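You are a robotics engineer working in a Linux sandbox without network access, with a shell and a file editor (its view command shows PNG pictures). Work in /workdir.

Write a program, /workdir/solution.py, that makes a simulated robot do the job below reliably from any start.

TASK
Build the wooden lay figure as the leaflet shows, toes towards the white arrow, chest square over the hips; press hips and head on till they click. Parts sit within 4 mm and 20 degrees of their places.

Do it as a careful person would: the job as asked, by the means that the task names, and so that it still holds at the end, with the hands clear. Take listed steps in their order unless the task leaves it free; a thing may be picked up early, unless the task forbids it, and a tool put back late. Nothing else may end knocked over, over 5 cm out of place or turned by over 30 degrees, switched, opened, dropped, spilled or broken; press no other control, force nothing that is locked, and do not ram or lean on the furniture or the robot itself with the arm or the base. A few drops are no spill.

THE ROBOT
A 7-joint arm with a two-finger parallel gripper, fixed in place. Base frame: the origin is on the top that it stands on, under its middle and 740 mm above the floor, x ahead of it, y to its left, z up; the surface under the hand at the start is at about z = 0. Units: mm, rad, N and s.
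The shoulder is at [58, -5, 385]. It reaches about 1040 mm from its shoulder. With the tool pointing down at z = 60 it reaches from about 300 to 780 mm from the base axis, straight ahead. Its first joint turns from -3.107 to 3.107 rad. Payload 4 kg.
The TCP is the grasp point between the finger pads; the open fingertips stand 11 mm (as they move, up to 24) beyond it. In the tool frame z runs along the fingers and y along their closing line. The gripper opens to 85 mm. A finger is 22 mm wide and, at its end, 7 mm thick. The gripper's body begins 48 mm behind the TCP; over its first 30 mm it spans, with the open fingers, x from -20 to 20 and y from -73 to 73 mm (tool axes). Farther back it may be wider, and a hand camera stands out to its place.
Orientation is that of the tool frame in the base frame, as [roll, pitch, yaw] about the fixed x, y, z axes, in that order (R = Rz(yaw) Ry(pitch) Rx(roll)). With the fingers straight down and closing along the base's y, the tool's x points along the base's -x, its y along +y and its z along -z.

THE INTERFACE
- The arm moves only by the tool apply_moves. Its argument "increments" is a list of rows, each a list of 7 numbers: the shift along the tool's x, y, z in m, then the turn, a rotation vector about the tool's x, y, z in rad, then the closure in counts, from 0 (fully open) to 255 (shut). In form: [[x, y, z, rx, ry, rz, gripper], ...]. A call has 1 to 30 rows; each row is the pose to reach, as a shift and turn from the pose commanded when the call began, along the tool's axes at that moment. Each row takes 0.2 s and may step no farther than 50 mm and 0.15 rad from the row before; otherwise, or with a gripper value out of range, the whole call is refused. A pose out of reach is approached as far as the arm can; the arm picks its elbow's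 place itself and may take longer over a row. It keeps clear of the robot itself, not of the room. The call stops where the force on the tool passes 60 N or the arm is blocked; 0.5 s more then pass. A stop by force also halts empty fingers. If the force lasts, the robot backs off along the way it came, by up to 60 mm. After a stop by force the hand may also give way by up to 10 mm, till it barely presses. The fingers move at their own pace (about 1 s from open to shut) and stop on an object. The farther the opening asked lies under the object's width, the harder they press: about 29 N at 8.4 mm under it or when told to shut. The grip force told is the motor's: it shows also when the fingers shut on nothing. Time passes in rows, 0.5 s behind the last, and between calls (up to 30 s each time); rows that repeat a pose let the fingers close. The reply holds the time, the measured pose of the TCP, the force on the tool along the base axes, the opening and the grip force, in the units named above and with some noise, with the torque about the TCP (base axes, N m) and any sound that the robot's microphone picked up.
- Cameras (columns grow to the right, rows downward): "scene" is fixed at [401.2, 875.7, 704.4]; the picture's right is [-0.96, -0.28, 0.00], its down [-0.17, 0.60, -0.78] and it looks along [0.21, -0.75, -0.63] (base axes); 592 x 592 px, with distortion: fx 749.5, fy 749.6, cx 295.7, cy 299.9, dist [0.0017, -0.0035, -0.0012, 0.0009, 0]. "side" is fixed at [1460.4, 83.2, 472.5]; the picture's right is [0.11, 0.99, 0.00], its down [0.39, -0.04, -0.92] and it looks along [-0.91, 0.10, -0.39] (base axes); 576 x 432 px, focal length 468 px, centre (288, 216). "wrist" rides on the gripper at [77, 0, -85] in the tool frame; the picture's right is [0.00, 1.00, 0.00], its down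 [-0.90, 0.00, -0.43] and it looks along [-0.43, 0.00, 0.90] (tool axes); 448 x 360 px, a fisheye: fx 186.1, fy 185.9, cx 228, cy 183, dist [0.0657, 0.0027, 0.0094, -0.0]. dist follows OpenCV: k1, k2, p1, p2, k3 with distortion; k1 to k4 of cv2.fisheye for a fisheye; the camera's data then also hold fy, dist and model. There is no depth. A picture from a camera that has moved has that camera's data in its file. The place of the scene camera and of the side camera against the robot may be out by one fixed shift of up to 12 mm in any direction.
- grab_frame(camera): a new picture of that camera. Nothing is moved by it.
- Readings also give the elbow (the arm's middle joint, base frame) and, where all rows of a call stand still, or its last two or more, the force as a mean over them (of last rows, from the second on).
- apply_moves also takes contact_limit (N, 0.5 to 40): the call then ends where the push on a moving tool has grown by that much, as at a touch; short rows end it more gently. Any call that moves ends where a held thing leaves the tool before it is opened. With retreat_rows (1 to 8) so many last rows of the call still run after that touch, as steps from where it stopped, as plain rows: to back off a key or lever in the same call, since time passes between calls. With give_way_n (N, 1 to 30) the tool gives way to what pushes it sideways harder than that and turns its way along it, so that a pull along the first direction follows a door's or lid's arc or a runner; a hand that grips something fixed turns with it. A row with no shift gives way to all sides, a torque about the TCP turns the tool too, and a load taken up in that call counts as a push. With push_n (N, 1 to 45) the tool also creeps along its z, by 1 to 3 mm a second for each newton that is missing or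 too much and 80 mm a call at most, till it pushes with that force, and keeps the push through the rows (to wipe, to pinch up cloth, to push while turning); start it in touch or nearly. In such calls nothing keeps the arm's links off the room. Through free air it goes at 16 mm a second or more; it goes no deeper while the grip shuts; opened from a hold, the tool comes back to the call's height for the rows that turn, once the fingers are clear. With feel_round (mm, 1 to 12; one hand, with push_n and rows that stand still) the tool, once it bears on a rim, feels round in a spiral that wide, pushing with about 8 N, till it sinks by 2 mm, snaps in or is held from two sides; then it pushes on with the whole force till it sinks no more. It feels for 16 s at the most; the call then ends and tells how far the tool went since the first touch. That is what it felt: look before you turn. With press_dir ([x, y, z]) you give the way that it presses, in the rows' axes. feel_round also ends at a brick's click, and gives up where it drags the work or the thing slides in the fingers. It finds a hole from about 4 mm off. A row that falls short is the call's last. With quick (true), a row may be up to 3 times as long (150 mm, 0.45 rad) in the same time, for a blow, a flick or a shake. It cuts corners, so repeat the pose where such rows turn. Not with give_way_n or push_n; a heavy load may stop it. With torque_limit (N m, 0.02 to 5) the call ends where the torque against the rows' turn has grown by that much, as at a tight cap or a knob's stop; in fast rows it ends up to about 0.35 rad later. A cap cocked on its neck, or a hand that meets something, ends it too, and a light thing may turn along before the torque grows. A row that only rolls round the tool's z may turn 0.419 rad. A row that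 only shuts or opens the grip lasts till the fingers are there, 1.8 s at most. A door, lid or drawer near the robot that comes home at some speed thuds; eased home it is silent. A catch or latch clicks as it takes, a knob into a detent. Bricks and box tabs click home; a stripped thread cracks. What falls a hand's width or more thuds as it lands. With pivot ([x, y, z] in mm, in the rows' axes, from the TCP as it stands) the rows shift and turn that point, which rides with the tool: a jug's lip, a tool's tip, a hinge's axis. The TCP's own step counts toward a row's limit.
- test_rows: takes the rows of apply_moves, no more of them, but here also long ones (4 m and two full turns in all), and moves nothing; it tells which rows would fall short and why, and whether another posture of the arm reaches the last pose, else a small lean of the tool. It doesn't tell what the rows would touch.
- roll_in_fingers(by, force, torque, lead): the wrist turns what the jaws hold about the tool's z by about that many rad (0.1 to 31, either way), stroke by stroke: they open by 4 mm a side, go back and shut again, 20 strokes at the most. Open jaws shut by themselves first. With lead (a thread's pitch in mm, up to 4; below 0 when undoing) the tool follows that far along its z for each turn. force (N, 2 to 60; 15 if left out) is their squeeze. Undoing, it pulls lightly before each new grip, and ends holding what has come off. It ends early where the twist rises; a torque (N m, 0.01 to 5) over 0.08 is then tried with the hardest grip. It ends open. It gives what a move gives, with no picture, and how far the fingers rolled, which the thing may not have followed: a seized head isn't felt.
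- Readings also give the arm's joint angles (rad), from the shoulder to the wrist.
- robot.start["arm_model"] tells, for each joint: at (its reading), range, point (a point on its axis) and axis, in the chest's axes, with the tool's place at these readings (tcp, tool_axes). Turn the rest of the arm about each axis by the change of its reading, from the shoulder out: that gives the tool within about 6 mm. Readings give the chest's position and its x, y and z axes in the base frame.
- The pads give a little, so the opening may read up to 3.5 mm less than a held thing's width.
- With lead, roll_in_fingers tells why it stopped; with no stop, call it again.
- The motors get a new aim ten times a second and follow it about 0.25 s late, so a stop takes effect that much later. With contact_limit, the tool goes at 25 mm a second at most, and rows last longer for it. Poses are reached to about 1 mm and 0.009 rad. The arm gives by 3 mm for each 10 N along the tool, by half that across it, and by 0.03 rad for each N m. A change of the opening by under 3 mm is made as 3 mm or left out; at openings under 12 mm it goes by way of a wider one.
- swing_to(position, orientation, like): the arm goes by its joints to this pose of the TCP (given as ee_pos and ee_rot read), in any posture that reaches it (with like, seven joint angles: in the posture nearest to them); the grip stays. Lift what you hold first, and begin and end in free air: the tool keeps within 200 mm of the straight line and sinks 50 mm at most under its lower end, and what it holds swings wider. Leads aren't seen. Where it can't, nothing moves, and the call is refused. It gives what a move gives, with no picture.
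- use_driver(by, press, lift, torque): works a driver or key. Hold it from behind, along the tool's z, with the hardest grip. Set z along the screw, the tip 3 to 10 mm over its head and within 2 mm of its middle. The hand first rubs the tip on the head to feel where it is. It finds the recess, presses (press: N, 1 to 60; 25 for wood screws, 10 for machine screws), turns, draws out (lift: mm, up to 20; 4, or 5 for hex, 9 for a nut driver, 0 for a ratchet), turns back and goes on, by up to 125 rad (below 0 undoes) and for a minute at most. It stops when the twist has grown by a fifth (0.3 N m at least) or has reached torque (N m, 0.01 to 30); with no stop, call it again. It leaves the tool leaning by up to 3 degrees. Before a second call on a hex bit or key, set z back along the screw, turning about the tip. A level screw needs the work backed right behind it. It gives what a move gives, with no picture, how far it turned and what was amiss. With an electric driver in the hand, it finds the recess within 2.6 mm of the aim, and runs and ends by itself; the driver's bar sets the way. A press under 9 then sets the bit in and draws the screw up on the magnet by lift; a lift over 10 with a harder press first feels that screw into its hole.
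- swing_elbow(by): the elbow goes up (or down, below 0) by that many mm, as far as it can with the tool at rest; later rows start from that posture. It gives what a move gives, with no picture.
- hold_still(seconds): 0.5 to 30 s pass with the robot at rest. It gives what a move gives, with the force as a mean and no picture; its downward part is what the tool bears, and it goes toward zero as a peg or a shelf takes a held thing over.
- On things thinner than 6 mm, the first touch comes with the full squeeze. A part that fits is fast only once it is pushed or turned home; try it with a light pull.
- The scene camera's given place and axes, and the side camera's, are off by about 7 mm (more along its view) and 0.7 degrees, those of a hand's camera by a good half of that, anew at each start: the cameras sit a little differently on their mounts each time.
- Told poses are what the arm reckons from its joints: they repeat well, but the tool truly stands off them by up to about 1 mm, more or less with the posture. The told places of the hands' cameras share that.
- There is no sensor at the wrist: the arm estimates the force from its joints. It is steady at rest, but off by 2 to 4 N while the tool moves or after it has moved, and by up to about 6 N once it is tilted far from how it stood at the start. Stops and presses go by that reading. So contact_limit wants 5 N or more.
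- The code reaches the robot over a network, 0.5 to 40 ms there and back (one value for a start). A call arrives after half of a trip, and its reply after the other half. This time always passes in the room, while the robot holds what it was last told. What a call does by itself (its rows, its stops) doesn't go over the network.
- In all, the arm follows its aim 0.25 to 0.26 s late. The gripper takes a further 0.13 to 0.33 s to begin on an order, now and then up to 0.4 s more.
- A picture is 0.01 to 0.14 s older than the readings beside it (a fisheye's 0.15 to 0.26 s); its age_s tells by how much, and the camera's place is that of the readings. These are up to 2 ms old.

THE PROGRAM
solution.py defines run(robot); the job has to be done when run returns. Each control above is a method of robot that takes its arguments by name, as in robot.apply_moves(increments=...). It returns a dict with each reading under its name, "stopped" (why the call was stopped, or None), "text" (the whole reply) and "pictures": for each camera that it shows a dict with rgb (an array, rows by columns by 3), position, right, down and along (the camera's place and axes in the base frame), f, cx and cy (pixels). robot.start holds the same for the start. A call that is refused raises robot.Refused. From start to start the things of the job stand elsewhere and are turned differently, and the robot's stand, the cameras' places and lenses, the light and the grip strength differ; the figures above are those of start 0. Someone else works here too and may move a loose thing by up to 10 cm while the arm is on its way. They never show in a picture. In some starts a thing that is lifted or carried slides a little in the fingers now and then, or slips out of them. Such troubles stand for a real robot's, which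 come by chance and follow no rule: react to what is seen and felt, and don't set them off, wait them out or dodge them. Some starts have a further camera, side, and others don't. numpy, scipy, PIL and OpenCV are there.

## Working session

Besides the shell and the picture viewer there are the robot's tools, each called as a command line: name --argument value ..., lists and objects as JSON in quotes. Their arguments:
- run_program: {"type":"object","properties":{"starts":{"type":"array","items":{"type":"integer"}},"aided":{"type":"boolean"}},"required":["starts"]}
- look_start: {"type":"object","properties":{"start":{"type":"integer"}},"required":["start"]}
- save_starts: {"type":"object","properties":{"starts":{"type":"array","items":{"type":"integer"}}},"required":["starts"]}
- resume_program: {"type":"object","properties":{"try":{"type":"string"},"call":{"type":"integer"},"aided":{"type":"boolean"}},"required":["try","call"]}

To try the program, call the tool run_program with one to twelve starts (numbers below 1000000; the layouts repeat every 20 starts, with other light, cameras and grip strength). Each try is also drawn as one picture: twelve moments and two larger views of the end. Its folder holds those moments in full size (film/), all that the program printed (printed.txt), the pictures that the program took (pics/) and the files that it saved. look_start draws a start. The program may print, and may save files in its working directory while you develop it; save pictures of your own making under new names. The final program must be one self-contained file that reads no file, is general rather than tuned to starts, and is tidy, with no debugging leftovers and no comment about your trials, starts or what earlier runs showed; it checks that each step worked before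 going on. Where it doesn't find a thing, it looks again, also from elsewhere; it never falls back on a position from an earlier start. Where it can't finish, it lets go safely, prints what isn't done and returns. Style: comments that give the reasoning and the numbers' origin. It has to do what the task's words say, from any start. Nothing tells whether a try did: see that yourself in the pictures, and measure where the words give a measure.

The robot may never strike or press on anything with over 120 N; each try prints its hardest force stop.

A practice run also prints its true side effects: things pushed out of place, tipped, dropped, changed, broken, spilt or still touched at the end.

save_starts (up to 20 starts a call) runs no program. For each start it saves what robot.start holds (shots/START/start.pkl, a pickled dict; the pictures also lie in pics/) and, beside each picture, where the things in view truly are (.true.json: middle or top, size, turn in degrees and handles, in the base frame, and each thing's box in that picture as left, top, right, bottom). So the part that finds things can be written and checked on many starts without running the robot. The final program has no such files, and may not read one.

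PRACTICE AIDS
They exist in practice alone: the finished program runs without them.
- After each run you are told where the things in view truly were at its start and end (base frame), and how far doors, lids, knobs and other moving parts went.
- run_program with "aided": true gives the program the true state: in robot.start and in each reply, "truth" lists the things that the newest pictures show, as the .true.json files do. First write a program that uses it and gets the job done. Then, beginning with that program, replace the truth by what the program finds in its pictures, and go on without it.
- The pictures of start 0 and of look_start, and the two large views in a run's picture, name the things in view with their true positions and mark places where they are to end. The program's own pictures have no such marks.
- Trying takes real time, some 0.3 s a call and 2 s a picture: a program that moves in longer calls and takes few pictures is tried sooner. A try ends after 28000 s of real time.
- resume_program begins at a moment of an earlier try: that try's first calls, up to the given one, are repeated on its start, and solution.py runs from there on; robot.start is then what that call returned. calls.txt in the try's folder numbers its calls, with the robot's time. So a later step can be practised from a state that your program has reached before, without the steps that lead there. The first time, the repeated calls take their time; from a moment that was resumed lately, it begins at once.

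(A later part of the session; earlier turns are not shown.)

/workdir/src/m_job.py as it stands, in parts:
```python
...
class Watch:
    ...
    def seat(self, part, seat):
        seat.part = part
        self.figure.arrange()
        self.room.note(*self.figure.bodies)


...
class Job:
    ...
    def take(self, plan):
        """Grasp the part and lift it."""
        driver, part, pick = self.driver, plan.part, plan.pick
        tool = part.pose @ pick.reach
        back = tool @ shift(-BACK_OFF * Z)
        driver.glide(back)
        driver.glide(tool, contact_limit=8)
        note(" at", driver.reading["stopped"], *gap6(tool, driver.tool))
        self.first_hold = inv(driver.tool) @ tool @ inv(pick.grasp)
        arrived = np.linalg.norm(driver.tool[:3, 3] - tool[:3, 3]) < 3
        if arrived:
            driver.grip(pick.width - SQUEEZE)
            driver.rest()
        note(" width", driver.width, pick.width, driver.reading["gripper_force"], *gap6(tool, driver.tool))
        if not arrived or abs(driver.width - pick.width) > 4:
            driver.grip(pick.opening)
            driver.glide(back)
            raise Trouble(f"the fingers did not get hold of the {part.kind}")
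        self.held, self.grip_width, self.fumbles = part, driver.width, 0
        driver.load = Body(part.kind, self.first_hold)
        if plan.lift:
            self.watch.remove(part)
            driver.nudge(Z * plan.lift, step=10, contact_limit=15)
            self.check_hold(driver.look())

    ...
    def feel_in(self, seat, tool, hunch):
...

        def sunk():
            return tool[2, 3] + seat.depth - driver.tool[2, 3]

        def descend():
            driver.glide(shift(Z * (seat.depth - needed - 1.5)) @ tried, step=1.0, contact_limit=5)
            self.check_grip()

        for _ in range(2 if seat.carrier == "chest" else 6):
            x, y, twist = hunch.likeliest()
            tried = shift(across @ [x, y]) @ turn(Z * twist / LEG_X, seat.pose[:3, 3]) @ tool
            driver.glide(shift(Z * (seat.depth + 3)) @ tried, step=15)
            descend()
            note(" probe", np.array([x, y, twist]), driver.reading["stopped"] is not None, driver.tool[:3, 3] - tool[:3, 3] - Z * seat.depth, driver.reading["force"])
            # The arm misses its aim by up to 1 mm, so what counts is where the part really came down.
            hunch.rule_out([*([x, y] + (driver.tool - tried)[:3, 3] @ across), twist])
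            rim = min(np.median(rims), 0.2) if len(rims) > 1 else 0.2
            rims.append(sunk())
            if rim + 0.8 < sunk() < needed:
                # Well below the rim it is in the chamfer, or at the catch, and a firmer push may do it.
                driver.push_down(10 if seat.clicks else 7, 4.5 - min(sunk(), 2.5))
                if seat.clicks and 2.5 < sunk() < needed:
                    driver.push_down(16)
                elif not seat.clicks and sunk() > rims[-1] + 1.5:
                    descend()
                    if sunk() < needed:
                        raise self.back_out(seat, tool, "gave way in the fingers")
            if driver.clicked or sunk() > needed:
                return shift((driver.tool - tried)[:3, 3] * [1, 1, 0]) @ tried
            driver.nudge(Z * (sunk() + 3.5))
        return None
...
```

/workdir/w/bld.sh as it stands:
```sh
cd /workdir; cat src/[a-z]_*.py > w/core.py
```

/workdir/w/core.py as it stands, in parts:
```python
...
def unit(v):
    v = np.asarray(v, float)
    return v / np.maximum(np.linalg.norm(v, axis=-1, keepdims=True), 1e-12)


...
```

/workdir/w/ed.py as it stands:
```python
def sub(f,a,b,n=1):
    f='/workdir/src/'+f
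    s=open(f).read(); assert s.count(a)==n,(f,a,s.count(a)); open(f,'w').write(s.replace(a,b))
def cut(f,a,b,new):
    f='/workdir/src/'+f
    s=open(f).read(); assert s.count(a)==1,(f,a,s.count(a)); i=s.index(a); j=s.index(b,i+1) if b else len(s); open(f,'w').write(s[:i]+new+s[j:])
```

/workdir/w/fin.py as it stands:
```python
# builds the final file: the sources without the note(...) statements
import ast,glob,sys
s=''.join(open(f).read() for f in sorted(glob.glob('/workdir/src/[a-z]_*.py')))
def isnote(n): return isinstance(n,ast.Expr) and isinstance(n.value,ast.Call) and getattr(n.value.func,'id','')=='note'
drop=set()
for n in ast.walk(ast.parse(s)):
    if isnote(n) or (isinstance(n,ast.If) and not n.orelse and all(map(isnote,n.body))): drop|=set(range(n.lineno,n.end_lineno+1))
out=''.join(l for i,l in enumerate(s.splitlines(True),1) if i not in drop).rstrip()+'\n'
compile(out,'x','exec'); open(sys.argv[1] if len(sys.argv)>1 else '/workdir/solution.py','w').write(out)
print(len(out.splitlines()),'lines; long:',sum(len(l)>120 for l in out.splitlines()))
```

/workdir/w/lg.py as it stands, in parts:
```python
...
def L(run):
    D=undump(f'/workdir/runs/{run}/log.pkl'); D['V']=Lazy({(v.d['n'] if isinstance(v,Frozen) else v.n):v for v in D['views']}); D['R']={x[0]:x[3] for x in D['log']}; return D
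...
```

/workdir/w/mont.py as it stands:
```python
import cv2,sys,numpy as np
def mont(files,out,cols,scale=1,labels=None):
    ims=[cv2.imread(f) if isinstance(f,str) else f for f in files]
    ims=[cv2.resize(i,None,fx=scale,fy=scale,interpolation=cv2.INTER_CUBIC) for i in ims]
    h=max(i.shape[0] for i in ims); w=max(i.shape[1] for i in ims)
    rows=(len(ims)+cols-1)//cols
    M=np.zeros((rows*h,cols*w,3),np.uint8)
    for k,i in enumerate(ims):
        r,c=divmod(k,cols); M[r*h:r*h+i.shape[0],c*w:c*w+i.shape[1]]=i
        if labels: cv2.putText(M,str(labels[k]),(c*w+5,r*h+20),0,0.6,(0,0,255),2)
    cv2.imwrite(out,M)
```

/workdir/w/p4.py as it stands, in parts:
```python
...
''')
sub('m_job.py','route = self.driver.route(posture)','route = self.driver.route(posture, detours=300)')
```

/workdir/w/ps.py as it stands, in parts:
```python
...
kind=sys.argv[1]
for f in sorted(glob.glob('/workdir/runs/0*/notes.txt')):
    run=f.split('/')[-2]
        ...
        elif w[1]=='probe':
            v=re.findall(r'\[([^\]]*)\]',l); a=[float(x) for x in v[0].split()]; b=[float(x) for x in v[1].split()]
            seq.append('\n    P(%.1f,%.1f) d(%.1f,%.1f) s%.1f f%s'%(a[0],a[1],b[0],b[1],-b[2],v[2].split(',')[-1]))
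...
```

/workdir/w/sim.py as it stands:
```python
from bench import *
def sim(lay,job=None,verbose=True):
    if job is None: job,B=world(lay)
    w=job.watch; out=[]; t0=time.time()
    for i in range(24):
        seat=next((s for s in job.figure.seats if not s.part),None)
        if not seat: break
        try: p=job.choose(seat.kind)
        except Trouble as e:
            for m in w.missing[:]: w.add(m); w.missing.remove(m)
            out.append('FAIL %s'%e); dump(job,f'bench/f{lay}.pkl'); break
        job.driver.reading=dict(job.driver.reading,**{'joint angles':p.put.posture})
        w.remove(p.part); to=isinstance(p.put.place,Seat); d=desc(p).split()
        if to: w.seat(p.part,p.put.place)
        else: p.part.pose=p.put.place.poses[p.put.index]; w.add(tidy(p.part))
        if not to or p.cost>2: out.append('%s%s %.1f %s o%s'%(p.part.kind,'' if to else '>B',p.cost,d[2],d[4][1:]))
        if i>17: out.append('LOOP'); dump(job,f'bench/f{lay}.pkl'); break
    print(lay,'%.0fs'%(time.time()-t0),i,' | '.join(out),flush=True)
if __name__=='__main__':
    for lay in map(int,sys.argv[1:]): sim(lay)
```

```bash
cd /workdir/w; export OMP_NUM_THREADS=1 OPENBLAS_NUM_THREADS=1; cat > t5.py <<'E'
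from lg import *
import glob,re
V=lambda l:[np.array([float(x) for x in v.replace(',',' ').split()]) for v in re.findall(r'\[([^\]]*)\]',l)]
rows=[]
for f in sorted(glob.glob('/workdir/runs/0*/notes.txt')):
    run=f.split('/')[-2]
    if int(run[:3])<18: continue
    D=L(run); ls=open(f).read().split('\n')
    for i,l in enumerate(ls):
        w=l.split()
        if len(w)>2 and w[1]=='at' and 'width' in ls[i+1] and ls[i+2].split()[1]=='hold' and float(ls[i+2].split()[2])>0.8:
            R=Rotation.from_euler('xyz',D['R'][int(w[0])]['ee_rot']).as_matrix()
            a=V(l)[-2]@R; b=V(ls[i+1])[-2]@R; rows.append([a,b,V(ls[i+2])[0]])
rows=np.array(rows); print(len(rows))
for name,e in (('down',unit([-.8,0,-.6])),('y',Y)):
    a,b,h=(rows@e).T
    t=h-a  # fitted place against the nominal one
    A=np.column_stack([a,b,np.ones(len(a))]); c,res,*_=np.linalg.lstsq(A,t,rcond=None)
    print(name,c,np.sqrt(np.diag(inv(A.T@A))*res/len(a)),'rms nominal/before/after',t.std(),(t+a).std(),(t+b).std())
E
python t5.py
```

```text
269
down [-0.17 -0.68 -0.03] [0.08 0.07 0.03] rms nominal/before/after 0.49037965715821935 0.4792567541381176 0.4038845858615956
y [-0.11 -0.24  0.12] [0.1  0.12 0.03] rms nominal/before/after 0.5177757587380223 0.5871748588737274 0.5567583164960989
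```

```bash
cd /workdir/w; export OMP_NUM_THREADS=1 OPENBLAS_NUM_THREADS=1; python - <<'E'
from ed import *
sub('m_job.py','''        self.first_hold = inv(driver.tool) @ tool @ inv(pick.grasp)
        arrived''','''        arrived''')
sub('m_job.py','''        self.held, self.grip_width, self.fumbles = part, driver.width, 0
''','''        self.held, self.grip_width, self.fumbles = part, driver.width, 0
        # The hand settles while the fingers shut, and the part stays where it lies.
        self.first_hold = inv(driver.tool) @ tool @ inv(pick.grasp)
''')
sub('m_job.py','''            if rim + 0.8 < sunk() < needed:
                # Well below the rim it is in the chamfer, or at the catch, and a firmer push may do it.
''','''            # Well below the rim it is in the chamfer, or at the catch, and a firmer push may do it.
            # On a shoulder such a push would turn the chest, so there the pin has to be plainly in.
            if rim + (2.5 if seat.carrier == "chest" else 0.8) < sunk() < needed:
''')
sub('m_job.py','''        for _ in range(2 if seat.carrier == "chest" else 6):
''','''        # Each miss on a shoulder may drag its hole along by 0.5 mm, half of what the chamfer makes up for.
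        for _ in range(2 if seat.carrier == "chest" else 6):
''')
E
sh bld.sh; python fin.py; sed -n '/def insert/,/def lower/p' ../solution.py; (python sim.py 0 1 2 3 4 5 6 7 8 9 > o3.txt 2>&1 &); timeout 560 python sim.py 10 11 12 13 14 15 16 17 18 19 2>&1 | cut -c1-200; cut -c1-200 o3.txt
```

```text
2638 lines; long: 1
    def insert(self, seat, put):
        """Bring the hovering part into its seat. Misses shift the stand and turn the chest, so it is aimed anew."""
        driver, hunch = self.driver, Hunch(seat.kind == "hips")
        for _ in range(5):
            tool = self.take_aim(seat, put.index)
            felt = self.feel_in(seat, tool, hunch)
            if felt is not None:
                self.lower(seat, felt, put.drop)
                return
            driver.glide(shift(Z * seat.hover) @ tool, contact_limit=15)
        raise self.back_out(seat, tool, "did not find its way in")

    def take_aim(self, seat, index):
        """Measure the hovering part and the figure together; gives the tool's pose with the part in its seat."""
        driver, watch, views = self.driver, self.watch, []

        def aim(new):
            views.extend(new)
            self.check_hold(views[-1])
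            watch.follow_figure(views)
            return seat.poses[index] @ inv(self.in_hand)

        tool = aim(watch.stereo(self.figure.bodies))
        # A last look from just over the way in sees the part and the figure with the same errors.
        if driver.glide(shift(Z * (seat.depth + 10)) @ tool, contact_limit=8):
            driver.glide(shift(Z * seat.hover) @ tool)
            raise Trouble(f"the {seat.kind} met something on its way down")
        return aim([driver.look()])

    def feel_in(self, seat, tool, hunch):
        """Start the held part on its rod or in its hole; gives the tool's pose for the seat as it was felt, or None.

        Where the part bears on the rim, it is lifted and tried at the next likeliest spot: sliding
        it there would drag the loose stand along.
        """
        driver, rims = self.driver, []
        driver.clicked = False
        across = axes(tool[:3, 1], Z)[:3, :2]
        # A catch begins 3.5 mm down the way in. Other parts have to go in by more than they could give in the fingers.
        needed = 3.5 if seat.clicks else 6.5

        def sunk():
            return tool[2, 3] + seat.depth - driver.tool[2, 3]

        def descend():
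            driver.glide(shift(Z * (seat.depth - needed - 1.5)) @ tried, step=1.0, contact_limit=5)
            self.check_grip()

        # Each miss on a shoulder may drag its hole along by 0.5 mm, half of what the chamfer makes up for.
        for _ in range(2 if seat.carrier == "chest" else 6):
            x, y, twist = hunch.likeliest()
            tried = shift(across @ [x, y]) @ turn(Z * twist / LEG_X, seat.pose[:3, 3]) @ tool
            driver.glide(shift(Z * (seat.depth + 3)) @ tried, step=15)
            descend()
            # The arm misses its aim by up to 1 mm, so what counts is where the part really came down.
            hunch.rule_out([*([x, y] + (driver.tool - tried)[:3, 3] @ across), twist])
            rim = min(np.median(rims), 0.2) if len(rims) > 1 else 0.2
            rims.append(sunk())
            # Well below the rim it is in the chamfer, or at the catch, and a firmer push may do it.
            # On a shoulder such a push would turn the chest, so there the pin has to be plainly in.
            if rim + (2.5 if seat.carrier == "chest" else 0.8) < sunk() < needed:
                driver.push_down(10 if seat.clicks else 7, 4.5 - min(sunk(), 2.5))
                if seat.clicks and 2.5 < sunk() < needed:
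                    driver.push_down(16)
                elif not seat.clicks and sunk() > rims[-1] + 1.5:
                    descend()
                    if sunk() < needed:
                        raise self.back_out(seat, tool, "gave way in the fingers")
            if driver.clicked or sunk() > needed:
                return shift((driver.tool - tried)[:3, 3] * [1, 1, 0]) @ tried
            driver.nudge(Z * (sunk() + 3.5))
        return None

    def back_out(self, seat, tool, why):
        """Lift the held part off its seat, and give the Trouble. It is to be parked, since a new grasp may do better."""
        self.watch.remove(self.held)
        self.driver.nudge(Z * (tool[2, 3] + seat.hover - self.driver.tool[2, 3]), step=10, contact_limit=15)
        self.fumbles += 2
        return Trouble(f"the {seat.kind} {why}")

    def lower(self, seat, tool, drop):
10 47s 14 shin>B 2.2 L4,1 o30-18 | arm>B 4.9 L1,1 o24-12 | arm 3.3 L43,45 o40-28 | arm>B 3.5 L30,30 o50-33skew7 | arm 4.1 L13,75 o40-28 | head>B 4.0 L26,26 o40-28
11 28s 12 shin>B 3.0 L2,1 o30-18 | shin 2.4 L58,29 o30-18 | arm 3.5 L22,67 o40-28 | arm>B 5.6 L1,1 o40-28 | arm 4.4 L58,29 o40-28 | head 2.9 L21,60 o40-28
12 33s 14 shin>B 3.1 L24,24 o30-18 | hips>B 2.6 L23,16 o64-52 | arm>B 5.5 L31,1 o45-33 | arm 3.3 L58,30 o40-28 | arm>B 5.7 L0,1 o45-33 | arm 3.3 L58,30 o40-28
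13 30s 14 hips>B 0.4 L13,6 o64-52 | hips>B 2.4 L1,1 o64-52 | hips 2.1 L46,52 o64-52 | ball 2.1 L29,29 o35-27 | arm 3.3 L6,90 o26-14 | arm>B 5.7 L3,1 o40-28 | arm 3.7 L58,30 o40-28
14 23s 11 arm 3.7 L58,30 o40-28 | arm>B 5.0 L3,1 o40-28 | arm 3.6 L58,29 o40-28 | head 3.0 L23,59 o40-28
15 31s 11 arm 5.1 L26,60 o40-28 | arm 5.5 L51,37 o33-28 | head 2.4 L29,52 o40-28
16 55s 12 arm 3.3 L55,29 o40-28 | arm>B 8.5 L40,37 o45-33 | arm 4.1 L51,37 o40-28 | head 4.5 L15,82 o40-28
17 30s 13 shin 2.1 L5,82 o30-18 | hips>B 2.3 L6,1 o64-52 | hips 2.1 L61,37 o64-52 | arm>B 4.9 L2,1 o40-28 | arm 3.4 L58,30 o40-28 | arm>B 7.4 L26,30 o45-33 | arm 4.4 L58,29 o40-28 | head 2.1 L21,59 o4
18 27s 13 hips>B 2.3 L17,21 o64-52 | arm 3.6 L59,30 o40-28 | arm>B 4.4 L1,1 o40-28 | arm 3.3 L58,30 o40-28
19 30s 12 hips 2.8 L32,60 o64-52 | arm>B 4.2 L1,1 o40-28 | arm 3.3 L58,30 o40-28 | arm 5.0 L51,37 o36-28
0 35s 13 shin>B 0.5 L15,14 o30-18 | hips>B 3.0 L30,36 o64-52 | hips 2.3 L46,52 o64-52 | arm>B 4.3 L2,1 o40-28 | arm 3.3 L58,29 o40-28 | arm 5.1 L51,37 o33-28
1 32s 14 hips>B 1.7 L3,6 o64-52 | arm>B 5.1 L1,1 o40-28 | arm 3.4 L58,30 o40-28 | arm>B 7.0 L37,37 o45-33 | arm 3.4 L58,30 o40-28 | head>B 2.0 L25,29 o41-29
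2 54s 16 shin>B 0.6 L6,7 o30-18 | hips>B 2.0 L3,1 o64-52 | arm>B 4.8 L8,8 o40-28 | arm 3.3 L58,30 o40-28 | arm>B 6.5 L37,38 o20-12 | arm 3.3 L58,30 o40-28 | head>B 2.9 L47,47 o56-44
3 38s 15 hips>B 3.4 L22,11 o40-28 | arm>B 5.9 L8,8 o40-28 | arm 3.4 L58,29 o40-28 | head>B 1.6 L31,30 o56-44 | arm>B 5.9 L8,8 o40-28 | arm 3.6 L58,29 o40-28
4 44s 13 shin>B 3.2 L24,24 o30-18 | arm>B 6.1 L36,1 o41-33 | arm 3.5 L58,30 o40-28 | arm 7.0 L21,75 o33-28
5 20s 12 hips>B 3.9 L2,6 o64-52 | hips 2.5 L46,52 o64-52 | arm 3.2 L57,30 o40-28 | arm 3.6 L58,30 o40-28
6 23s 11 hips 3.0 L58,45 o64-52 | arm 4.7 L13,75 o40-28 | arm>B 6.7 L13,15 o45-33 | arm 3.9 L58,30 o36-28
7 46s 14 hips>B 3.3 L18,6 o64-52 | arm>B 5.5 L1,1 o24-12 | arm 3.4 L58,29 o40-28 | arm>B 6.9 L23,23 o17-12 | arm 3.4 L58,29 o40-28
8 40s 13 hips>B 4.3 L21,8 o40-28 | hips 2.1 L61,37 o64-52 | arm>B 5.1 L8,8 o40-28 | arm 3.5 L58,29 o40-28 | arm>B 6.5 L8,8 o24-12 | arm 4.3 L58,30 o40-28
```

```bash
cd /workdir; ls; awk 'length>120 {print FILENAME": "FNR": "length}' solution.py src/*.py; wc -l solution.py; cat w/fin.py
```

```text
__pycache__
bak
pics
runs
shots
solution.py
src
start0
w
solution.py: 2578: 121
src/l_figure.py: 151: 127
src/m_job.py: 563: 166
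src/m_job.py: 584: 121
src/m_job.py: 603: 134
2638 solution.py
# builds the final file: the sources without the note(...) statements
import ast,glob,sys
s=''.join(open(f).read() for f in sorted(glob.glob('/workdir/src/[a-z]_*.py')))
def isnote(n): return isinstance(n,ast.Expr) and isinstance(n.value,ast.Call) and getattr(n.value.func,'id','')=='note'
drop=set()
for n in ast.walk(ast.parse(s)):
    if isnote(n) or (isinstance(n,ast.If) and not n.orelse and all(map(isnote,n.body))): drop|=set(range(n.lineno,n.end_lineno+1))
out=''.join(l for i,l in enumerate(s.splitlines(True),1) if i not in drop).rstrip()+'\n'
compile(out,'x','exec'); open(sys.argv[1] if len(sys.argv)>1 else '/workdir/solution.py','w').write(out)
print(len(out.splitlines()),'lines; long:',sum(len(l)>120 for l in out.splitlines()))
```

```bash
cd /workdir; sed -n 2560,2638p solution.py
```

```text
            rim = min(np.median(rims), 0.2) if len(rims) > 1 else 0.2
            rims.append(sunk())
            # Well below the rim it is in the chamfer, or at the catch, and a firmer push may do it.
            # On a shoulder such a push would turn the chest, so there the pin has to be plainly in.
            if rim + (2.5 if seat.carrier == "chest" else 0.8) < sunk() < needed:
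                driver.push_down(10 if seat.clicks else 7, 4.5 - min(sunk(), 2.5))
                if seat.clicks and 2.5 < sunk() < needed:
                    driver.push_down(16)
                elif not seat.clicks and sunk() > rims[-1] + 1.5:
                    descend()
                    if sunk() < needed:
                        raise self.back_out(seat, tool, "gave way in the fingers")
            if driver.clicked or sunk() > needed:
                return shift((driver.tool - tried)[:3, 3] * [1, 1, 0]) @ tried
            driver.nudge(Z * (sunk() + 3.5))
        return None

    def back_out(self, seat, tool, why):
        """Lift the held part off its seat, and give the Trouble. It is to be parked, since a new grasp may do better."""
        self.watch.remove(self.held)
        self.driver.nudge(Z * (tool[2, 3] + seat.hover - self.driver.tool[2, 3]), step=10, contact_limit=15)
        self.fumbles += 2
        return Trouble(f"the {seat.kind} {why}")

    def lower(self, seat, tool, drop):
        """Bring the part down to its seat, press it home if it is one that clicks, let go and look at it."""
        driver, watch, part = self.driver, self.watch, self.held
        if seat.clicks:
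            if not driver.clicked:
                driver.push_down(24)  # the pads begin to slide at about 28 N
            # Without a click it may as well be beside its rod, and would fall if it were let go.
            if not driver.clicked:
                raise self.back_out(seat, tool, "did not click")
            seat.clicked = True
        elif driver.tool[2, 3] > tool[2, 3] + drop + 2:
            driver.glide(shift(Z * (drop + 0.5)) @ tool, step=5, contact_limit=10)
        high = 0 if seat.clicked else driver.tool[2, 3] - tool[2, 3]
        self.let_go()
        seat.aside, seat.high, seat.turned = np.zeros(2), 0.0, 0.0
        watch.seat(part, seat)
        watch.to_review = True
        views = watch.stereo([part])
        watch.follow_figure(views)
        best = watch.examine(seat, views, high)
        # Where these pictures leave a doubt, and whenever the figure is complete, it is looked at from all sides.
        watch.to_review = best.match < 0.7 or best.seen < 30 or all(seat.part for seat in self.figure.seats)
        self.unrest = 0.0

    def let_go(self):
        """Open the fingers a little, and back off along them."""
        driver = self.driver
        driver.grip(self.grip_width + LET_GO)
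        self.held = driver.load = None
        driver.glide(driver.aim @ driver.drift @ shift(-BACK_OFF * Z), step=10)

    def mend(self, seat):
        """Take a seated part again, turn it right and push it down."""
        driver, part = self.driver, seat.part
        seat.mended += 1
        plan = self.planner(part, [Place([seat.sitting(0, 0)], hover=0)]).direct(part.pose, 0, patience=THOROUGH)
        if not plan:
            raise Trouble(f"there is no way to take the {seat.kind} again")
        self.approach(plan)
        if not seat.sits_well():
            self.take(plan)
            tool = seat.sitting(0, 0) @ inv(self.in_hand)
            driver.glide(shift(Z * (driver.tool[2, 3] - tool[2, 3])) @ tool)
            driver.clicked = False
            self.lower(seat, tool, 0)


def cheapest(plans):
    return min((plan for plan in plans if plan), key=lambda plan: plan.cost, default=None)


def run(robot):
    job = Job(robot)
    job.work()
    job.finish()
```

```bash
cd /workdir; export OMP_NUM_THREADS=1 OPENBLAS_NUM_THREADS=1; sed -i 's|"""Lift the held part off its seat, and give the Trouble. It is to be parked, since a new grasp may do better."""|"""Lift the held part off its seat, and give the Trouble. It will be parked: a new grasp may do better."""|' src/m_job.py; python w/fin.py; cp solution.py bak/solution_029.py; cp -r src bak/src_029; python -m pyflakes solution.py 2>/dev/null; grep -n "note\b" solution.py | head; grep -n -i -E "start [0-9]|trial|earlier run|debug|truth" solution.py | head
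```

```text
2638 lines; long: 0
782:    def note(self, *bodies):
1805:        self.room.note(self.holder, self.pins, self.stand, self.leaflet)
2069:        self.room.note(part)
2098:            self.room.note(*self.figure.bodies)
2108:        self.room.note(*self.figure.bodies)
2170:        self.room.note(*self.figure.bodies)
2396:            self.room.note(part)
```

run_program --starts '[120,121,122,123,124,125,126,127,128,129]'

```text
start 120: the program ran to its end; ended at 1075 s after 743 calls; force stops 0; side effects: none; picture: runs/029_start120/film.png
truly, at the start (base frame, mm): figure shin middle [659.0, -14.0, 40.0], turned 5.0 degrees; figure thigh middle [731.0, 8.0, 37.0], turned 80.0 degrees; figure shin middle [360.0, 139.0, 40.0], turned -128.0 degrees; figure thigh middle [474.0, 167.0, 37.0], turned 123.0 degrees; figure waist ball middle [709.0, -71.0, 17.0], turned -115.0 degrees; figure chest middle [677.0, 147.0, 34.0], turned 23.0 degrees; figure arm middle [543.0, 395.0, 6.0], turned -155.0 degrees; figure arm middle [517.0, 310.0, 15.0], turned -48.0 degrees; figure hips middle [877.0, 11.0, 15.0], turned 58.0 degrees; figure head middle [335.0, 343.0, 14.0], turned -179.0 degrees; figure stand middle [562.0, 95.0, 80.0], turned 135.0 degrees; lay figure board middle [576.0, 110.0, 55.0], turned 135.0 degrees; lay figure leaflet middle [383.0, -112.0, 133.0], turned 138.0 degrees
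truly, at the end (base frame, mm): figure shin middle [579.0, 94.0, 56.0], turned 135.0 degrees; figure thigh middle [571.0, 87.0, 115.0], turned -113.0 degrees; figure shin middle [561.0, 112.0, 56.0], turned 136.0 degrees; figure thigh middle [553.0, 105.0, 115.0], turned 137.0 degrees; figure waist ball middle [562.0, 96.0, 179.0], turned 34.0 degrees; figure chest middle [563.0, 96.0, 212.0], turned 134.0 degrees; figure arm middle [584.0, 75.0, 196.0], turned -44.0 degrees; figure arm middle [543.0, 117.0, 196.0], turned 130.0 degrees; figure hips middle [562.0, 96.0, 194.0], turned 135.0 degrees; figure head middle [562.0, 97.0, 260.0], turned 166.0 degrees; lay figure leaflet middle [383.0, -112.0, 133.0], turned 138.0 degrees; figure stand middle [562.0, 96.0, 80.0], turned 135.0 degrees; lay figure board middle [576.0, 110.0, 55.0], turned 135.0 degrees
The figure is built.

start 121: the program ran to its end; ended at 1166 s after 833 calls; force stops 0; side effects: none; picture: runs/029_start121/film.png
truly, at the start (base frame, mm): figure shin middle [497.0, 239.0, 40.0], turned 127.0 degrees; figure thigh middle [440.0, 76.0, 37.0], turned 155.0 degrees; figure shin middle [363.0, 539.0, 40.0], turned 65.0 degrees; figure thigh middle [635.0, 445.0, 28.0], turned 83.0 degrees; figure waist ball middle [490.0, 154.0, 17.0], turned 33.0 degrees; figure chest middle [613.0, 320.0, 34.0], turned 132.0 degrees; figure arm middle [603.0, 633.0, 15.0], turned 60.0 degrees; figure arm middle [424.0, 549.0, 15.0], turned 80.0 degrees; figure hips middle [372.0, 149.0, 16.0], turned -99.0 degrees; figure head middle [500.0, 586.0, 21.0], turned -151.0 degrees; figure stand middle [465.0, 370.0, 80.0], turned 90.0 degrees; lay figure board middle [485.0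, 370.0, 55.0], turned 90.0 degrees; lay figure leaflet middle [170.0, 358.0, 133.0], turned 85.0 degrees; yellow t-shirt middle [314.0, -101.0, 32.0], its own corners (two of the hem, then the upper outer ends) [[300.0, -16.0, 2.0], [318.0, -93.0, 1.0], [216.0, -149.0, 1.0], [388.0, -44.0, 1.0]], the middle of its top edge [287.0, -191.0, 2.0], 21% lying open
truly, at the end (base frame, mm): figure shin middle [476.0, 383.0, 56.0], turned 90.0 degrees; figure thigh middle [466.0, 358.0, 115.0], turned -136.0 degrees; figure shin middle [476.0, 358.0, 56.0], turned 91.0 degrees; figure thigh middle [466.0, 384.0, 115.0], turned -55.0 degrees; figure waist ball middle [466.0, 371.0, 179.0], turned 169.0 degrees; figure chest middle [465.0, 371.0, 212.0], turned 91.0 degrees; figure arm middle [465.0, 341.0, 196.0], turned -90.0 degrees; figure arm middle [464.0, 400.0, 196.0], turned 90.0 degrees; figure hips middle [465.0, 371.0, 194.0], turned 90.0 degrees; figure head middle [464.0, 371.0, 260.0], turned -90.0 degrees; lay figure leaflet middle [170.0, 358.0, 133.0], turned 85.0 degrees; figure stand middle [465.0, 371.0, 80.0], turned 90.0 degrees; lay figure board middle [485.0, 370.0, 55.0], turned 90.0 degrees
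Setback: a swing ended early (the held thing left the tool; the commanded pose is now the measured one).
Setback: the thigh slipped out of the fingers.
Setback: the arm does not lie as was thought.
The figure is built.

start 122: the program ran to its end; ended at 1404 s after 952 calls; force stops 0; side effects: none; picture: runs/029_start122/film.png
truly, at the start (base frame, mm): figure shin middle [385.0, 111.0, 40.0], turned -171.0 degrees; figure thigh middle [420.0, 188.0, 37.0], turned 48.0 degrees; figure shin middle [373.0, 243.0, 40.0], turned -29.0 degrees; figure thigh middle [357.0, 534.0, 37.0], turned 53.0 degrees; figure waist ball middle [585.0, 40.0, 12.0], turned 143.0 degrees; figure chest middle [571.0, 447.0, 34.0], turned -107.0 degrees; figure arm middle [653.0, 567.0, 6.0], turned 176.0 degrees; figure arm middle [455.0, 542.0, 15.0], turned 100.0 degrees; figure hips middle [485.0, 243.0, 19.0], turned -134.0 degrees; figure head middle [502.0, 679.0, 21.0], turned -36.0 degrees; yellow t-shirt middle [314.0, -101.0, 32.0], its own corners (two of the hem, then the upper outer ends) [[300.0, -16.0, 2.0], [318.0, -93.0, 1.0], [216.0, -149.0, 1.0], [388.0, -44.0, 1.0]], the middle of its top edge [287.0, -191.0, 2.0], 21% lying open
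truly, at the end (base frame, mm): figure shin middle [476.0, 358.0, 56.0], turned 88.0 degrees; figure thigh middle [466.0, 383.0, 115.0], turned -146.0 degrees; figure shin middle [476.0, 383.0, 56.0], turned 91.0 degrees; figure thigh middle [466.0, 358.0, 115.0], turned 139.0 degrees; figure waist ball middle [466.0, 371.0, 179.0], turned -46.0 degrees; figure chest middle [465.0, 371.0, 212.0], turned -89.0 degrees; figure arm middle [465.0, 400.0, 196.0], turned 89.0 degrees; figure arm middle [466.0, 341.0, 196.0], turned -89.0 degrees; figure hips middle [466.0, 370.0, 194.0], turned 90.0 degrees; figure head middle [466.0, 371.0, 260.0], turned -91.0 degrees; lay figure leaflet middle [192.0, 359.0, 133.0], turned 87.0 degrees; figure stand middle [466.0, 370.0, 80.0], turned 90.0 degrees; lay figure board middle [485.0, 370.0, 55.0], turned 90.0 degrees
Setback: the arm does not lie as was thought.
Setback: the arm does not lie as was thought.
Setback: a swing ended early (the held thing left the tool; the commanded pose is now the measured one).
Setback: the arm slipped out of the fingers.
The figure is built.

start 123: the program ran to its end; ended at 1154 s after 784 calls; force stops 0; side effects: none; picture: runs/029_start123/film.png
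truly, at the start (base frame, mm): figure shin middle [409.0, 123.0, 40.0], turned -178.0 degrees; figure thigh middle [367.0, 101.0, 37.0], turned -73.0 degrees; figure shin middle [331.0, 266.0, 31.0], turned -74.0 degrees; figure thigh middle [354.0, 383.0, 37.0], turned 52.0 degrees; figure waist ball middle [488.0, 124.0, 17.0], turned 29.0 degrees; figure chest middle [584.0, 330.0, 34.0], turned 126.0 degrees; figure arm middle [510.0, 539.0, 16.0], turned -150.0 degrees; figure arm middle [382.0, 626.0, 15.0], turned -169.0 degrees; figure hips middle [626.0, 99.0, 16.0], turned -6.0 degrees; figure head middle [506.0, 610.0, 22.0], turned -2.0 degrees; yellow t-shirt middle [314.0, -101.0, 32.0], its own corners (two of the hem, then the upper outer ends) [[300.0, -16.0, 2.0], [318.0, -93.0, 1.0], [216.0, -149.0, 1.0], [388.0, -44.0, 1.0]], the middle of its top edge [287.0, -191.0, 2.0], 21% lying open
truly, at the end (base frame, mm): figure shin middle [475.0, 356.0, 56.0], turned 87.0 degrees; figure thigh middle [465.0, 382.0, 115.0], turned 168.0 degrees; figure shin middle [476.0, 383.0, 56.0], turned 90.0 degrees; figure thigh middle [465.0, 357.0, 115.0], turned -173.0 degrees; figure waist ball middle [466.0, 370.0, 179.0], turned 148.0 degrees; figure chest middle [466.0, 370.0, 212.0], turned 93.0 degrees; figure arm middle [467.0, 341.0, 196.0], turned -88.0 degrees; figure arm middle [465.0, 400.0, 196.0], turned 90.0 degrees; figure hips middle [466.0, 370.0, 194.0], turned 90.0 degrees; figure head middle [465.0, 371.0, 260.0], turned -74.0 degrees; lay figure leaflet middle [179.0, 372.0, 133.0], turned 86.0 degrees; figure stand middle [466.0, 370.0, 80.0], turned 90.0 degrees; lay figure board middle [485.0, 370.0, 55.0], turned 90.0 degrees
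Setback: the head does not lie as was thought.
The figure is built.

start 124: the program ran to its end; ended at 1597 s after 1079 calls; force stops 0; side effects: none; picture: runs/029_start124/film.png
truly, at the start (base frame, mm): figure shin middle [684.0, -166.0, 40.0], turned -167.0 degrees; figure thigh middle [818.0, 50.0, 37.0], turned 33.0 degrees; figure shin middle [211.0, 214.0, 9.0], turned 10.0 degrees; figure thigh middle [402.0, 129.0, 37.0], turned -87.0 degrees; figure waist ball middle [859.0, -57.0, 17.0], turned 33.0 degrees; figure chest middle [620.0, 234.0, 34.0], turned -166.0 degrees; figure arm middle [505.0, 363.0, 20.0], turned -92.0 degrees; figure arm middle [475.0, 371.0, 13.0], turned 104.0 degrees; figure hips middle [733.0, -12.0, 19.0], turned -130.0 degrees; figure head middle [318.0, 355.0, 12.0], turned 150.0 degrees; folded yellow t-shirt middle [121.0, 332.0, 37.0], turned 136.0 degrees; folded yellow t-shirt middle [116.0, 322.0, 16.0], turned 134.0 degrees; shirt board middle [120.0, 325.0, 3.0], turned 135.0 degrees; lay figure board middle [576.0, 110.0, 55.0], turned 135.0 degrees; figure stand middle [562.0, 95.0, 80.0], turned 135.0 degrees
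truly, at the end (base frame, mm): figure shin middle [580.0, 94.0, 56.0], turned 135.0 degrees; figure thigh middle [554.0, 105.0, 115.0], turned -176.0 degrees; figure shin middle [560.0, 112.0, 56.0], turned 139.0 degrees; figure thigh middle [572.0, 86.0, 115.0], turned 76.0 degrees; figure waist ball middle [563.0, 96.0, 179.0], turned -166.0 degrees; figure chest middle [563.0, 95.0, 212.0], turned -43.0 degrees; figure arm middle [542.0, 116.0, 196.0], turned 134.0 degrees; figure arm middle [585.0, 76.0, 196.0], turned -36.0 degrees; figure hips middle [563.0, 96.0, 194.0], turned 136.0 degrees; figure head middle [563.0, 96.0, 260.0], turned 135.0 degrees; lay figure leaflet middle [397.0, -144.0, 133.0], turned 143.0 degrees
truly, parts that move: brown mailer right inner wall turns from 90 (shut) to 0 (open) degrees: -0 at the start, -0 to -0 on the way, -0 at the end; brown mailer right front ear turns from 90 (shut) to 0 (open) degrees: -0 at the start, -0 to -0 on the way, -0 at the end; brown mailer front wall turns from 90 (shut) to 0 (open) degrees: 0 at the start, 0 to 0 on the way, 0 at the end; brown mailer right outer wall turns from 90 (shut) to 0 (open) degrees: -0 at the start, -0 to -0 on the way, -0 at the end
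Setback: a swing ended early (the held thing left the tool; the commanded pose is now the measured one).
Setback: the ball slipped out of the fingers.
Setback: there is no way to take the ball.
Setback: a swing ended early (the held thing left the tool; the commanded pose is now the measured one).
Setback: the arm slipped out of the fingers.
Setback: a swing ended early (the held thing left the tool; the commanded pose is now the measured one).
Setback: the arm slipped out of the fingers.
Setback: a swing ended early (the held thing left the tool; the commanded pose is now the measured one).
Setback: the arm slipped out of the fingers.
The figure is built.

start 125: the program ran to its end; ended at 985 s after 702 calls; force stops 0; side effects: none; picture: runs/029_start125/film.png
truly, at the start (base frame, mm): figure shin middle [741.0, -51.0, 40.0], turned 150.0 degrees; figure thigh middle [762.0, -208.0, 37.0], turned -37.0 degrees; figure shin middle [544.0, 146.0, 40.0], turned 42.0 degrees; figure thigh middle [572.0, -125.0, 37.0], turned 101.0 degrees; figure waist ball middle [862.0, -114.0, 17.0], turned 59.0 degrees; figure chest middle [663.0, 109.0, 34.0], turned -167.0 degrees; figure arm middle [261.0, 180.0, 14.0], turned 40.0 degrees; figure arm middle [505.0, 231.0, 15.0], turned -132.0 degrees; figure hips middle [747.0, -271.0, 15.0], turned 71.0 degrees; figure head middle [383.0, 221.0, 21.0], turned 128.0 degrees; lay figure leaflet middle [397.0, -189.0, 133.0], turned 128.0 degrees; figure stand middle [562.0, 25.0, 80.0], turned 135.0 degrees; lay figure board middle [576.0, 39.0, 55.0], turned 135.0 degrees; yellow t-shirt middle [789.0, -414.0, 32.0], its own corners (two of the hem, then the upper outer ends) [[718.0,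 -365.0, 2.0], [786.0, -406.0, 1.0], [753.0, -518.0, 1.0], [801.0, -322.0, 1.0]], the middle of its top edge [833.0, -497.0, 2.0], 20% lying open
truly, at the end (base frame, mm): figure shin middle [561.0, 41.0, 56.0], turned 134.0 degrees; figure thigh middle [553.0, 34.0, 115.0], turned 126.0 degrees; figure shin middle [579.0, 24.0, 56.0], turned 134.0 degrees; figure thigh middle [571.0, 16.0, 115.0], turned -125.0 degrees; figure waist ball middle [563.0, 26.0, 179.0], turned -16.0 degrees; figure chest middle [562.0, 25.0, 212.0], turned -44.0 degrees; figure arm middle [584.0, 5.0, 196.0], turned -44.0 degrees; figure arm middle [541.0, 46.0, 196.0], turned 134.0 degrees; figure hips middle [563.0, 25.0, 194.0], turned 136.0 degrees; figure head middle [562.0, 25.0, 259.0], turned -88.0 degrees; figure stand middle [563.0, 25.0, 80.0], turned 135.0 degrees; lay figure leaflet middle [397.0, -189.0, 133.0], turned 128.0 degrees; lay figure board middle [576.0, 39.0, 55.0], turned 135.0 degrees
The figure is built.

start 126: the program ran to its end; ended at 1156 s after 814 calls; force stops 0; side effects: none; picture: runs/029_start126/film.png
truly, at the start (base frame, mm): figure shin middle [606.0, 30.0, 40.0], turned 130.0 degrees; figure thigh middle [379.0, 120.0, 37.0], turned 79.0 degrees; figure shin middle [614.0, 413.0, 40.0], turned 88.0 degrees; figure thigh middle [633.0, 360.0, 28.0], turned -148.0 degrees; figure waist ball middle [574.0, -45.0, 17.0], turned -154.0 degrees; figure chest middle [617.0, 291.0, 34.0], turned -51.0 degrees; figure arm middle [657.0, 461.0, 6.0], turned -159.0 degrees; figure arm middle [382.0, 470.0, 15.0], turned -19.0 degrees; figure hips middle [347.0, 2.0, 15.0], turned -168.0 degrees; figure head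 middle [533.0, 480.0, 21.0], turned -65.0 degrees; figure stand middle [465.0, 270.0, 80.0], turned 90.0 degrees; lay figure board middle [485.0, 270.0, 55.0], turned 90.0 degrees; lay figure leaflet middle [196.0, 330.0, 133.0], turned 100.0 degrees
truly, at the end (base frame, mm): figure shin middle [476.0, 283.0, 56.0], turned 94.0 degrees; figure thigh middle [465.0, 282.0, 115.0], turned -56.0 degrees; figure shin middle [476.0, 257.0, 56.0], turned 90.0 degrees; figure thigh middle [465.0, 257.0, 115.0], turned -87.0 degrees; figure waist ball middle [465.0, 270.0, 179.0], turned -169.0 degrees; figure chest middle [465.0, 270.0, 212.0], turned -89.0 degrees; figure arm middle [466.0, 240.0, 196.0], turned -91.0 degrees; figure arm middle [465.0, 299.0, 196.0], turned 89.0 degrees; figure hips middle [465.0, 270.0, 194.0], turned 89.0 degrees; figure head middle [465.0, 270.0, 260.0], turned -75.0 degrees; figure stand middle [465.0, 270.0, 80.0], turned 90.0 degrees; lay figure leaflet middle [196.0, 330.0, 133.0], turned 100.0 degrees; lay figure board middle [485.0, 270.0, 55.0], turned 90.0 degrees
Setback: a swing ended early (the held thing left the tool; the commanded pose is now the measured one).
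Setback: the thigh slipped out of the fingers.
Setback: the arm does not lie as was thought.
Setback: a swing ended early (the held thing left the tool; the commanded pose is now the measured one).
Setback: the arm slipped out of the fingers.
The figure is built.

start 127: the program ran to its end; ended at 1192 s after 840 calls; force stops 0; side effects: none; picture: runs/029_start127/film.png
truly, at the start (base frame, mm): figure shin middle [441.0, 57.0, 40.0], turned -29.0 degrees; figure thigh middle [648.0, 73.0, 10.0], turned -76.0 degrees; figure shin middle [363.0, 329.0, 40.0], turned -168.0 degrees; figure thigh middle [385.0, 461.0, 37.0], turned -86.0 degrees; figure waist ball middle [564.0, 32.0, 8.0], turned 139.0 degrees; figure chest middle [581.0, 334.0, 34.0], turned -109.0 degrees; figure arm middle [378.0, 662.0, 15.0], turned 83.0 degrees; figure arm middle [488.0, 555.0, 15.0], turned -116.0 degrees; figure hips middle [663.0, 174.0, 11.0], turned 46.0 degrees; figure head middle [486.0, 605.0, 21.0], turned 50.0 degrees; lay figure leaflet middle [173.0, 414.0, 133.0], turned 82.0 degrees; figure stand middle [465.0, 370.0, 80.0], turned 90.0 degrees
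truly, at the end (base frame, mm): figure shin middle [475.0, 384.0, 56.0], turned 91.0 degrees; figure thigh middle [465.0, 358.0, 115.0], turned 102.0 degrees; figure shin middle [476.0, 357.0, 56.0], turned 89.0 degrees; figure thigh middle [465.0, 383.0, 115.0], turned 34.0 degrees; figure waist ball middle [465.0, 370.0, 179.0], turned -129.0 degrees; figure chest middle [466.0, 371.0, 212.0], turned -91.0 degrees; figure arm middle [466.0, 400.0, 196.0], turned 87.0 degrees; figure arm middle [465.0, 341.0, 196.0], turned -92.0 degrees; figure hips middle [465.0, 370.0, 194.0], turned 90.0 degrees; figure head middle [467.0, 370.0, 259.0], turned 165.0 degrees; lay figure leaflet middle [173.0, 414.0, 133.0], turned 82.0 degrees; figure stand middle [465.0, 370.0, 80.0], turned 90.0 degrees; lay figure board middle [485.0, 370.0, 55.0], turned 90.0 degrees
Setback: the ball gave way in the fingers.
The figure is built.

start 128: the program ran to its end; ended at 1026 s after 723 calls; force stops 0; side effects: none; picture: runs/029_start128/film.png
truly, at the start (base frame, mm): figure shin middle [593.0, 126.0, 40.0], turned 66.0 degrees; figure thigh middle [648.0, 43.0, 10.0], turned -94.0 degrees; figure shin middle [447.0, 162.0, 40.0], turned 10.0 degrees; figure thigh middle [586.0, 388.0, 37.0], turned 121.0 degrees; figure waist ball middle [484.0, -40.0, 17.0], turned -87.0 degrees; figure chest middle [611.0, 311.0, 34.0], turned -179.0 degrees; figure arm middle [437.0, 475.0, 15.0], turned -130.0 degrees; figure arm middle [524.0, 461.0, 15.0], turned -157.0 degrees; figure hips middle [347.0, -48.0, 17.0], turned -116.0 degrees; figure head middle [503.0, 553.0, 21.0], turned -12.0 degrees; figure stand middle [465.0, 270.0, 80.0],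 turned 90.0 degrees; lay figure board middle [485.0, 270.0, 55.0], turned 90.0 degrees; lay figure leaflet middle [184.0, 348.0, 133.0], turned 75.0 degrees
truly, at the end (base frame, mm): figure shin middle [475.0, 258.0, 56.0], turned 89.0 degrees; figure thigh middle [465.0, 258.0, 115.0], turned -26.0 degrees; figure shin middle [475.0, 283.0, 56.0], turned 92.0 degrees; figure thigh middle [465.0, 283.0, 115.0], turned -103.0 degrees; figure waist ball middle [465.0, 271.0, 179.0], turned -86.0 degrees; figure chest middle [465.0, 271.0, 212.0], turned -90.0 degrees; figure arm middle [465.0, 241.0, 196.0], turned -92.0 degrees; figure arm middle [465.0, 300.0, 196.0], turned 89.0 degrees; figure hips middle [465.0, 270.0, 194.0], turned -88.0 degrees; figure head middle [465.0, 271.0, 260.0], turned -74.0 degrees; figure stand middle [465.0, 270.0, 80.0], turned 90.0 degrees; lay figure leaflet middle [184.0, 348.0, 133.0], turned 75.0 degrees; lay figure board middle [485.0, 270.0, 55.0], turned 90.0 degrees
truly, parts that move: brown mailer front wall turns from 90 (shut) to 0 (open) degrees: 0 at the start, 0 to 0 on the way, 0 at the end; brown mailer right front ear turns from 90 (shut) to 0 (open) degrees: -0 at the start, -0 to -0 on the way, -0 at the end; brown mailer right inner wall turns from 90 (shut) to 0 (open) degrees: -0 at the start, -0 to -0 on the way, -0 at the end; brown mailer right outer wall turns from 90 (shut) to 0 (open) degrees: -0 at the start, -0 to -0 on the way, -0 at the end; brown mailer left outer wall turns from 90 (shut) to 0 (open) degrees: -0 at the start, -0 to -0 on the way, -0 at the end; brown mailer left front ear turns from 90 (shut) to 0 (open) degrees: -0 at the start, -0 to -0 on the way, -0 at the end; brown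 mailer left inner wall turns from 90 (shut) to 0 (open) degrees: -0 at the start, -0 to -0 on the way, -0 at the end
The figure is built.

start 129: the program ran to its end; ended at 1078 s after 782 calls; force stops 0; side effects: none; picture: runs/029_start129/film.png
truly, at the start (base frame, mm): figure shin middle [438.0, 69.0, 40.0], turned -63.0 degrees; figure thigh middle [517.0, 128.0, 37.0], turned 162.0 degrees; figure shin middle [361.0, 377.0, 40.0], turned 81.0 degrees; figure thigh middle [476.0, 416.0, 37.0], turned -53.0 degrees; figure waist ball middle [469.0, -6.0, 17.0], turned -114.0 degrees; figure chest middle [604.0, 290.0, 34.0], turned 116.0 degrees; figure arm middle [436.0, 476.0, 15.0], turned 96.0 degrees; figure arm middle [616.0, 426.0, 14.0], turned -36.0 degrees; figure hips middle [602.0, 18.0, 16.0], turned 92.0 degrees; figure head middle [496.0, 613.0, 13.0], turned 73.0 degrees; figure stand middle [465.0, 270.0, 80.0], turned 90.0 degrees; lay figure board middle [485.0, 270.0, 55.0], turned 90.0 degrees; lay figure leaflet middle [180.0, 386.0, 133.0], turned 102.0 degrees
truly, at the end (base frame, mm): figure shin middle [476.0, 257.0, 56.0], turned 88.0 degrees; figure thigh middle [465.0, 257.0, 115.0], turned -33.0 degrees; figure shin middle [476.0, 283.0, 56.0], turned 90.0 degrees; figure thigh middle [465.0, 283.0, 115.0], turned 122.0 degrees; figure waist ball middle [465.0, 270.0, 179.0], turned -115.0 degrees; figure chest middle [465.0, 270.0, 212.0], turned 90.0 degrees; figure arm middle [466.0, 240.0, 196.0], turned -86.0 degrees; figure arm middle [465.0, 299.0, 196.0], turned 94.0 degrees; figure hips middle [465.0, 270.0, 194.0], turned -91.0 degrees; figure head middle [465.0, 270.0, 260.0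], turned -165.0 degrees; figure stand middle [465.0, 270.0, 80.0], turned 90.0 degrees; lay figure board middle [485.0, 270.0, 55.0], turned 90.0 degrees
Setback: the chest does not lie as was thought.
Setback: a swing ended early (the held thing left the tool; the commanded pose is now the measured one).
Setback: the arm slipped out of the fingers.
The figure is built.
```

```bash
cd /workdir; export OMP_NUM_THREADS=1 OPENBLAS_NUM_THREADS=1; cat w/sm.py; python w/sm.py 029; ls runs/029_start124; cmp solution.py bak/solution_029.py && echo same
```

```text
import sys,re,glob,os
# compact story of a run: plans, probes, presses, troubles
for run in sorted(os.path.basename(d) for a in sys.argv[1:] for d in glob.glob('/workdir/runs/'+a+'*')):
    out=[];pr=0;push=None
    for l in open(f'/workdir/runs/{run}/notes.txt'):
        w=l.split()
        if len(w)<2: continue
        k=w[1]
        if k=='probe': pr+=1; continue
        if k=='push': push=w[4]; continue
        if pr>1: out.append('p%d'%pr)
        pr=0
        if k=='PLAN': out.append('| %s %s%s %s'%(w[0],w[2][:5] if w[3] in('Seat','Place') else '','>B' if w[3]=='Place' else '',w[-3]))
        elif k=='pressed': out.append('%s@%s'%('click' if w[2]=='True' else 'NOCLICK',push))
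        elif k=='seated' and float(w[4])<.85: out.append('ok%s'%w[4])
        elif k in('TROUBLE','LOST','MEND','REVIEW','END','DROP','PUT'): out.append('[%s %s]'%(w[0],' '.join(w[1+(k=='TROUBLE'):])[:60]))
        elif k=='found' and int(w[0])>80: out.append('found '+w[2])
    p=open(f'/workdir/runs/{run}/printed.txt').read()
    print(run,' '.join(out),p[-600:] if 'Traceback' in p else '')
calls.txt
film
film.png
pics
printed.txt
solution.py
sameTraceback (most recent call last):
  File "/workdir/w/sm.py", line 5, in <module>
    for l in open(f'/workdir/runs/{run}/notes.txt'):
             ~~~~^^^^^^^^^^^^^^^^^^^^^^^^^^^^^^^^^^
FileNotFoundError: [Errno 2] No such file or directory: '/workdir/runs/029_start120/notes.txt'
```

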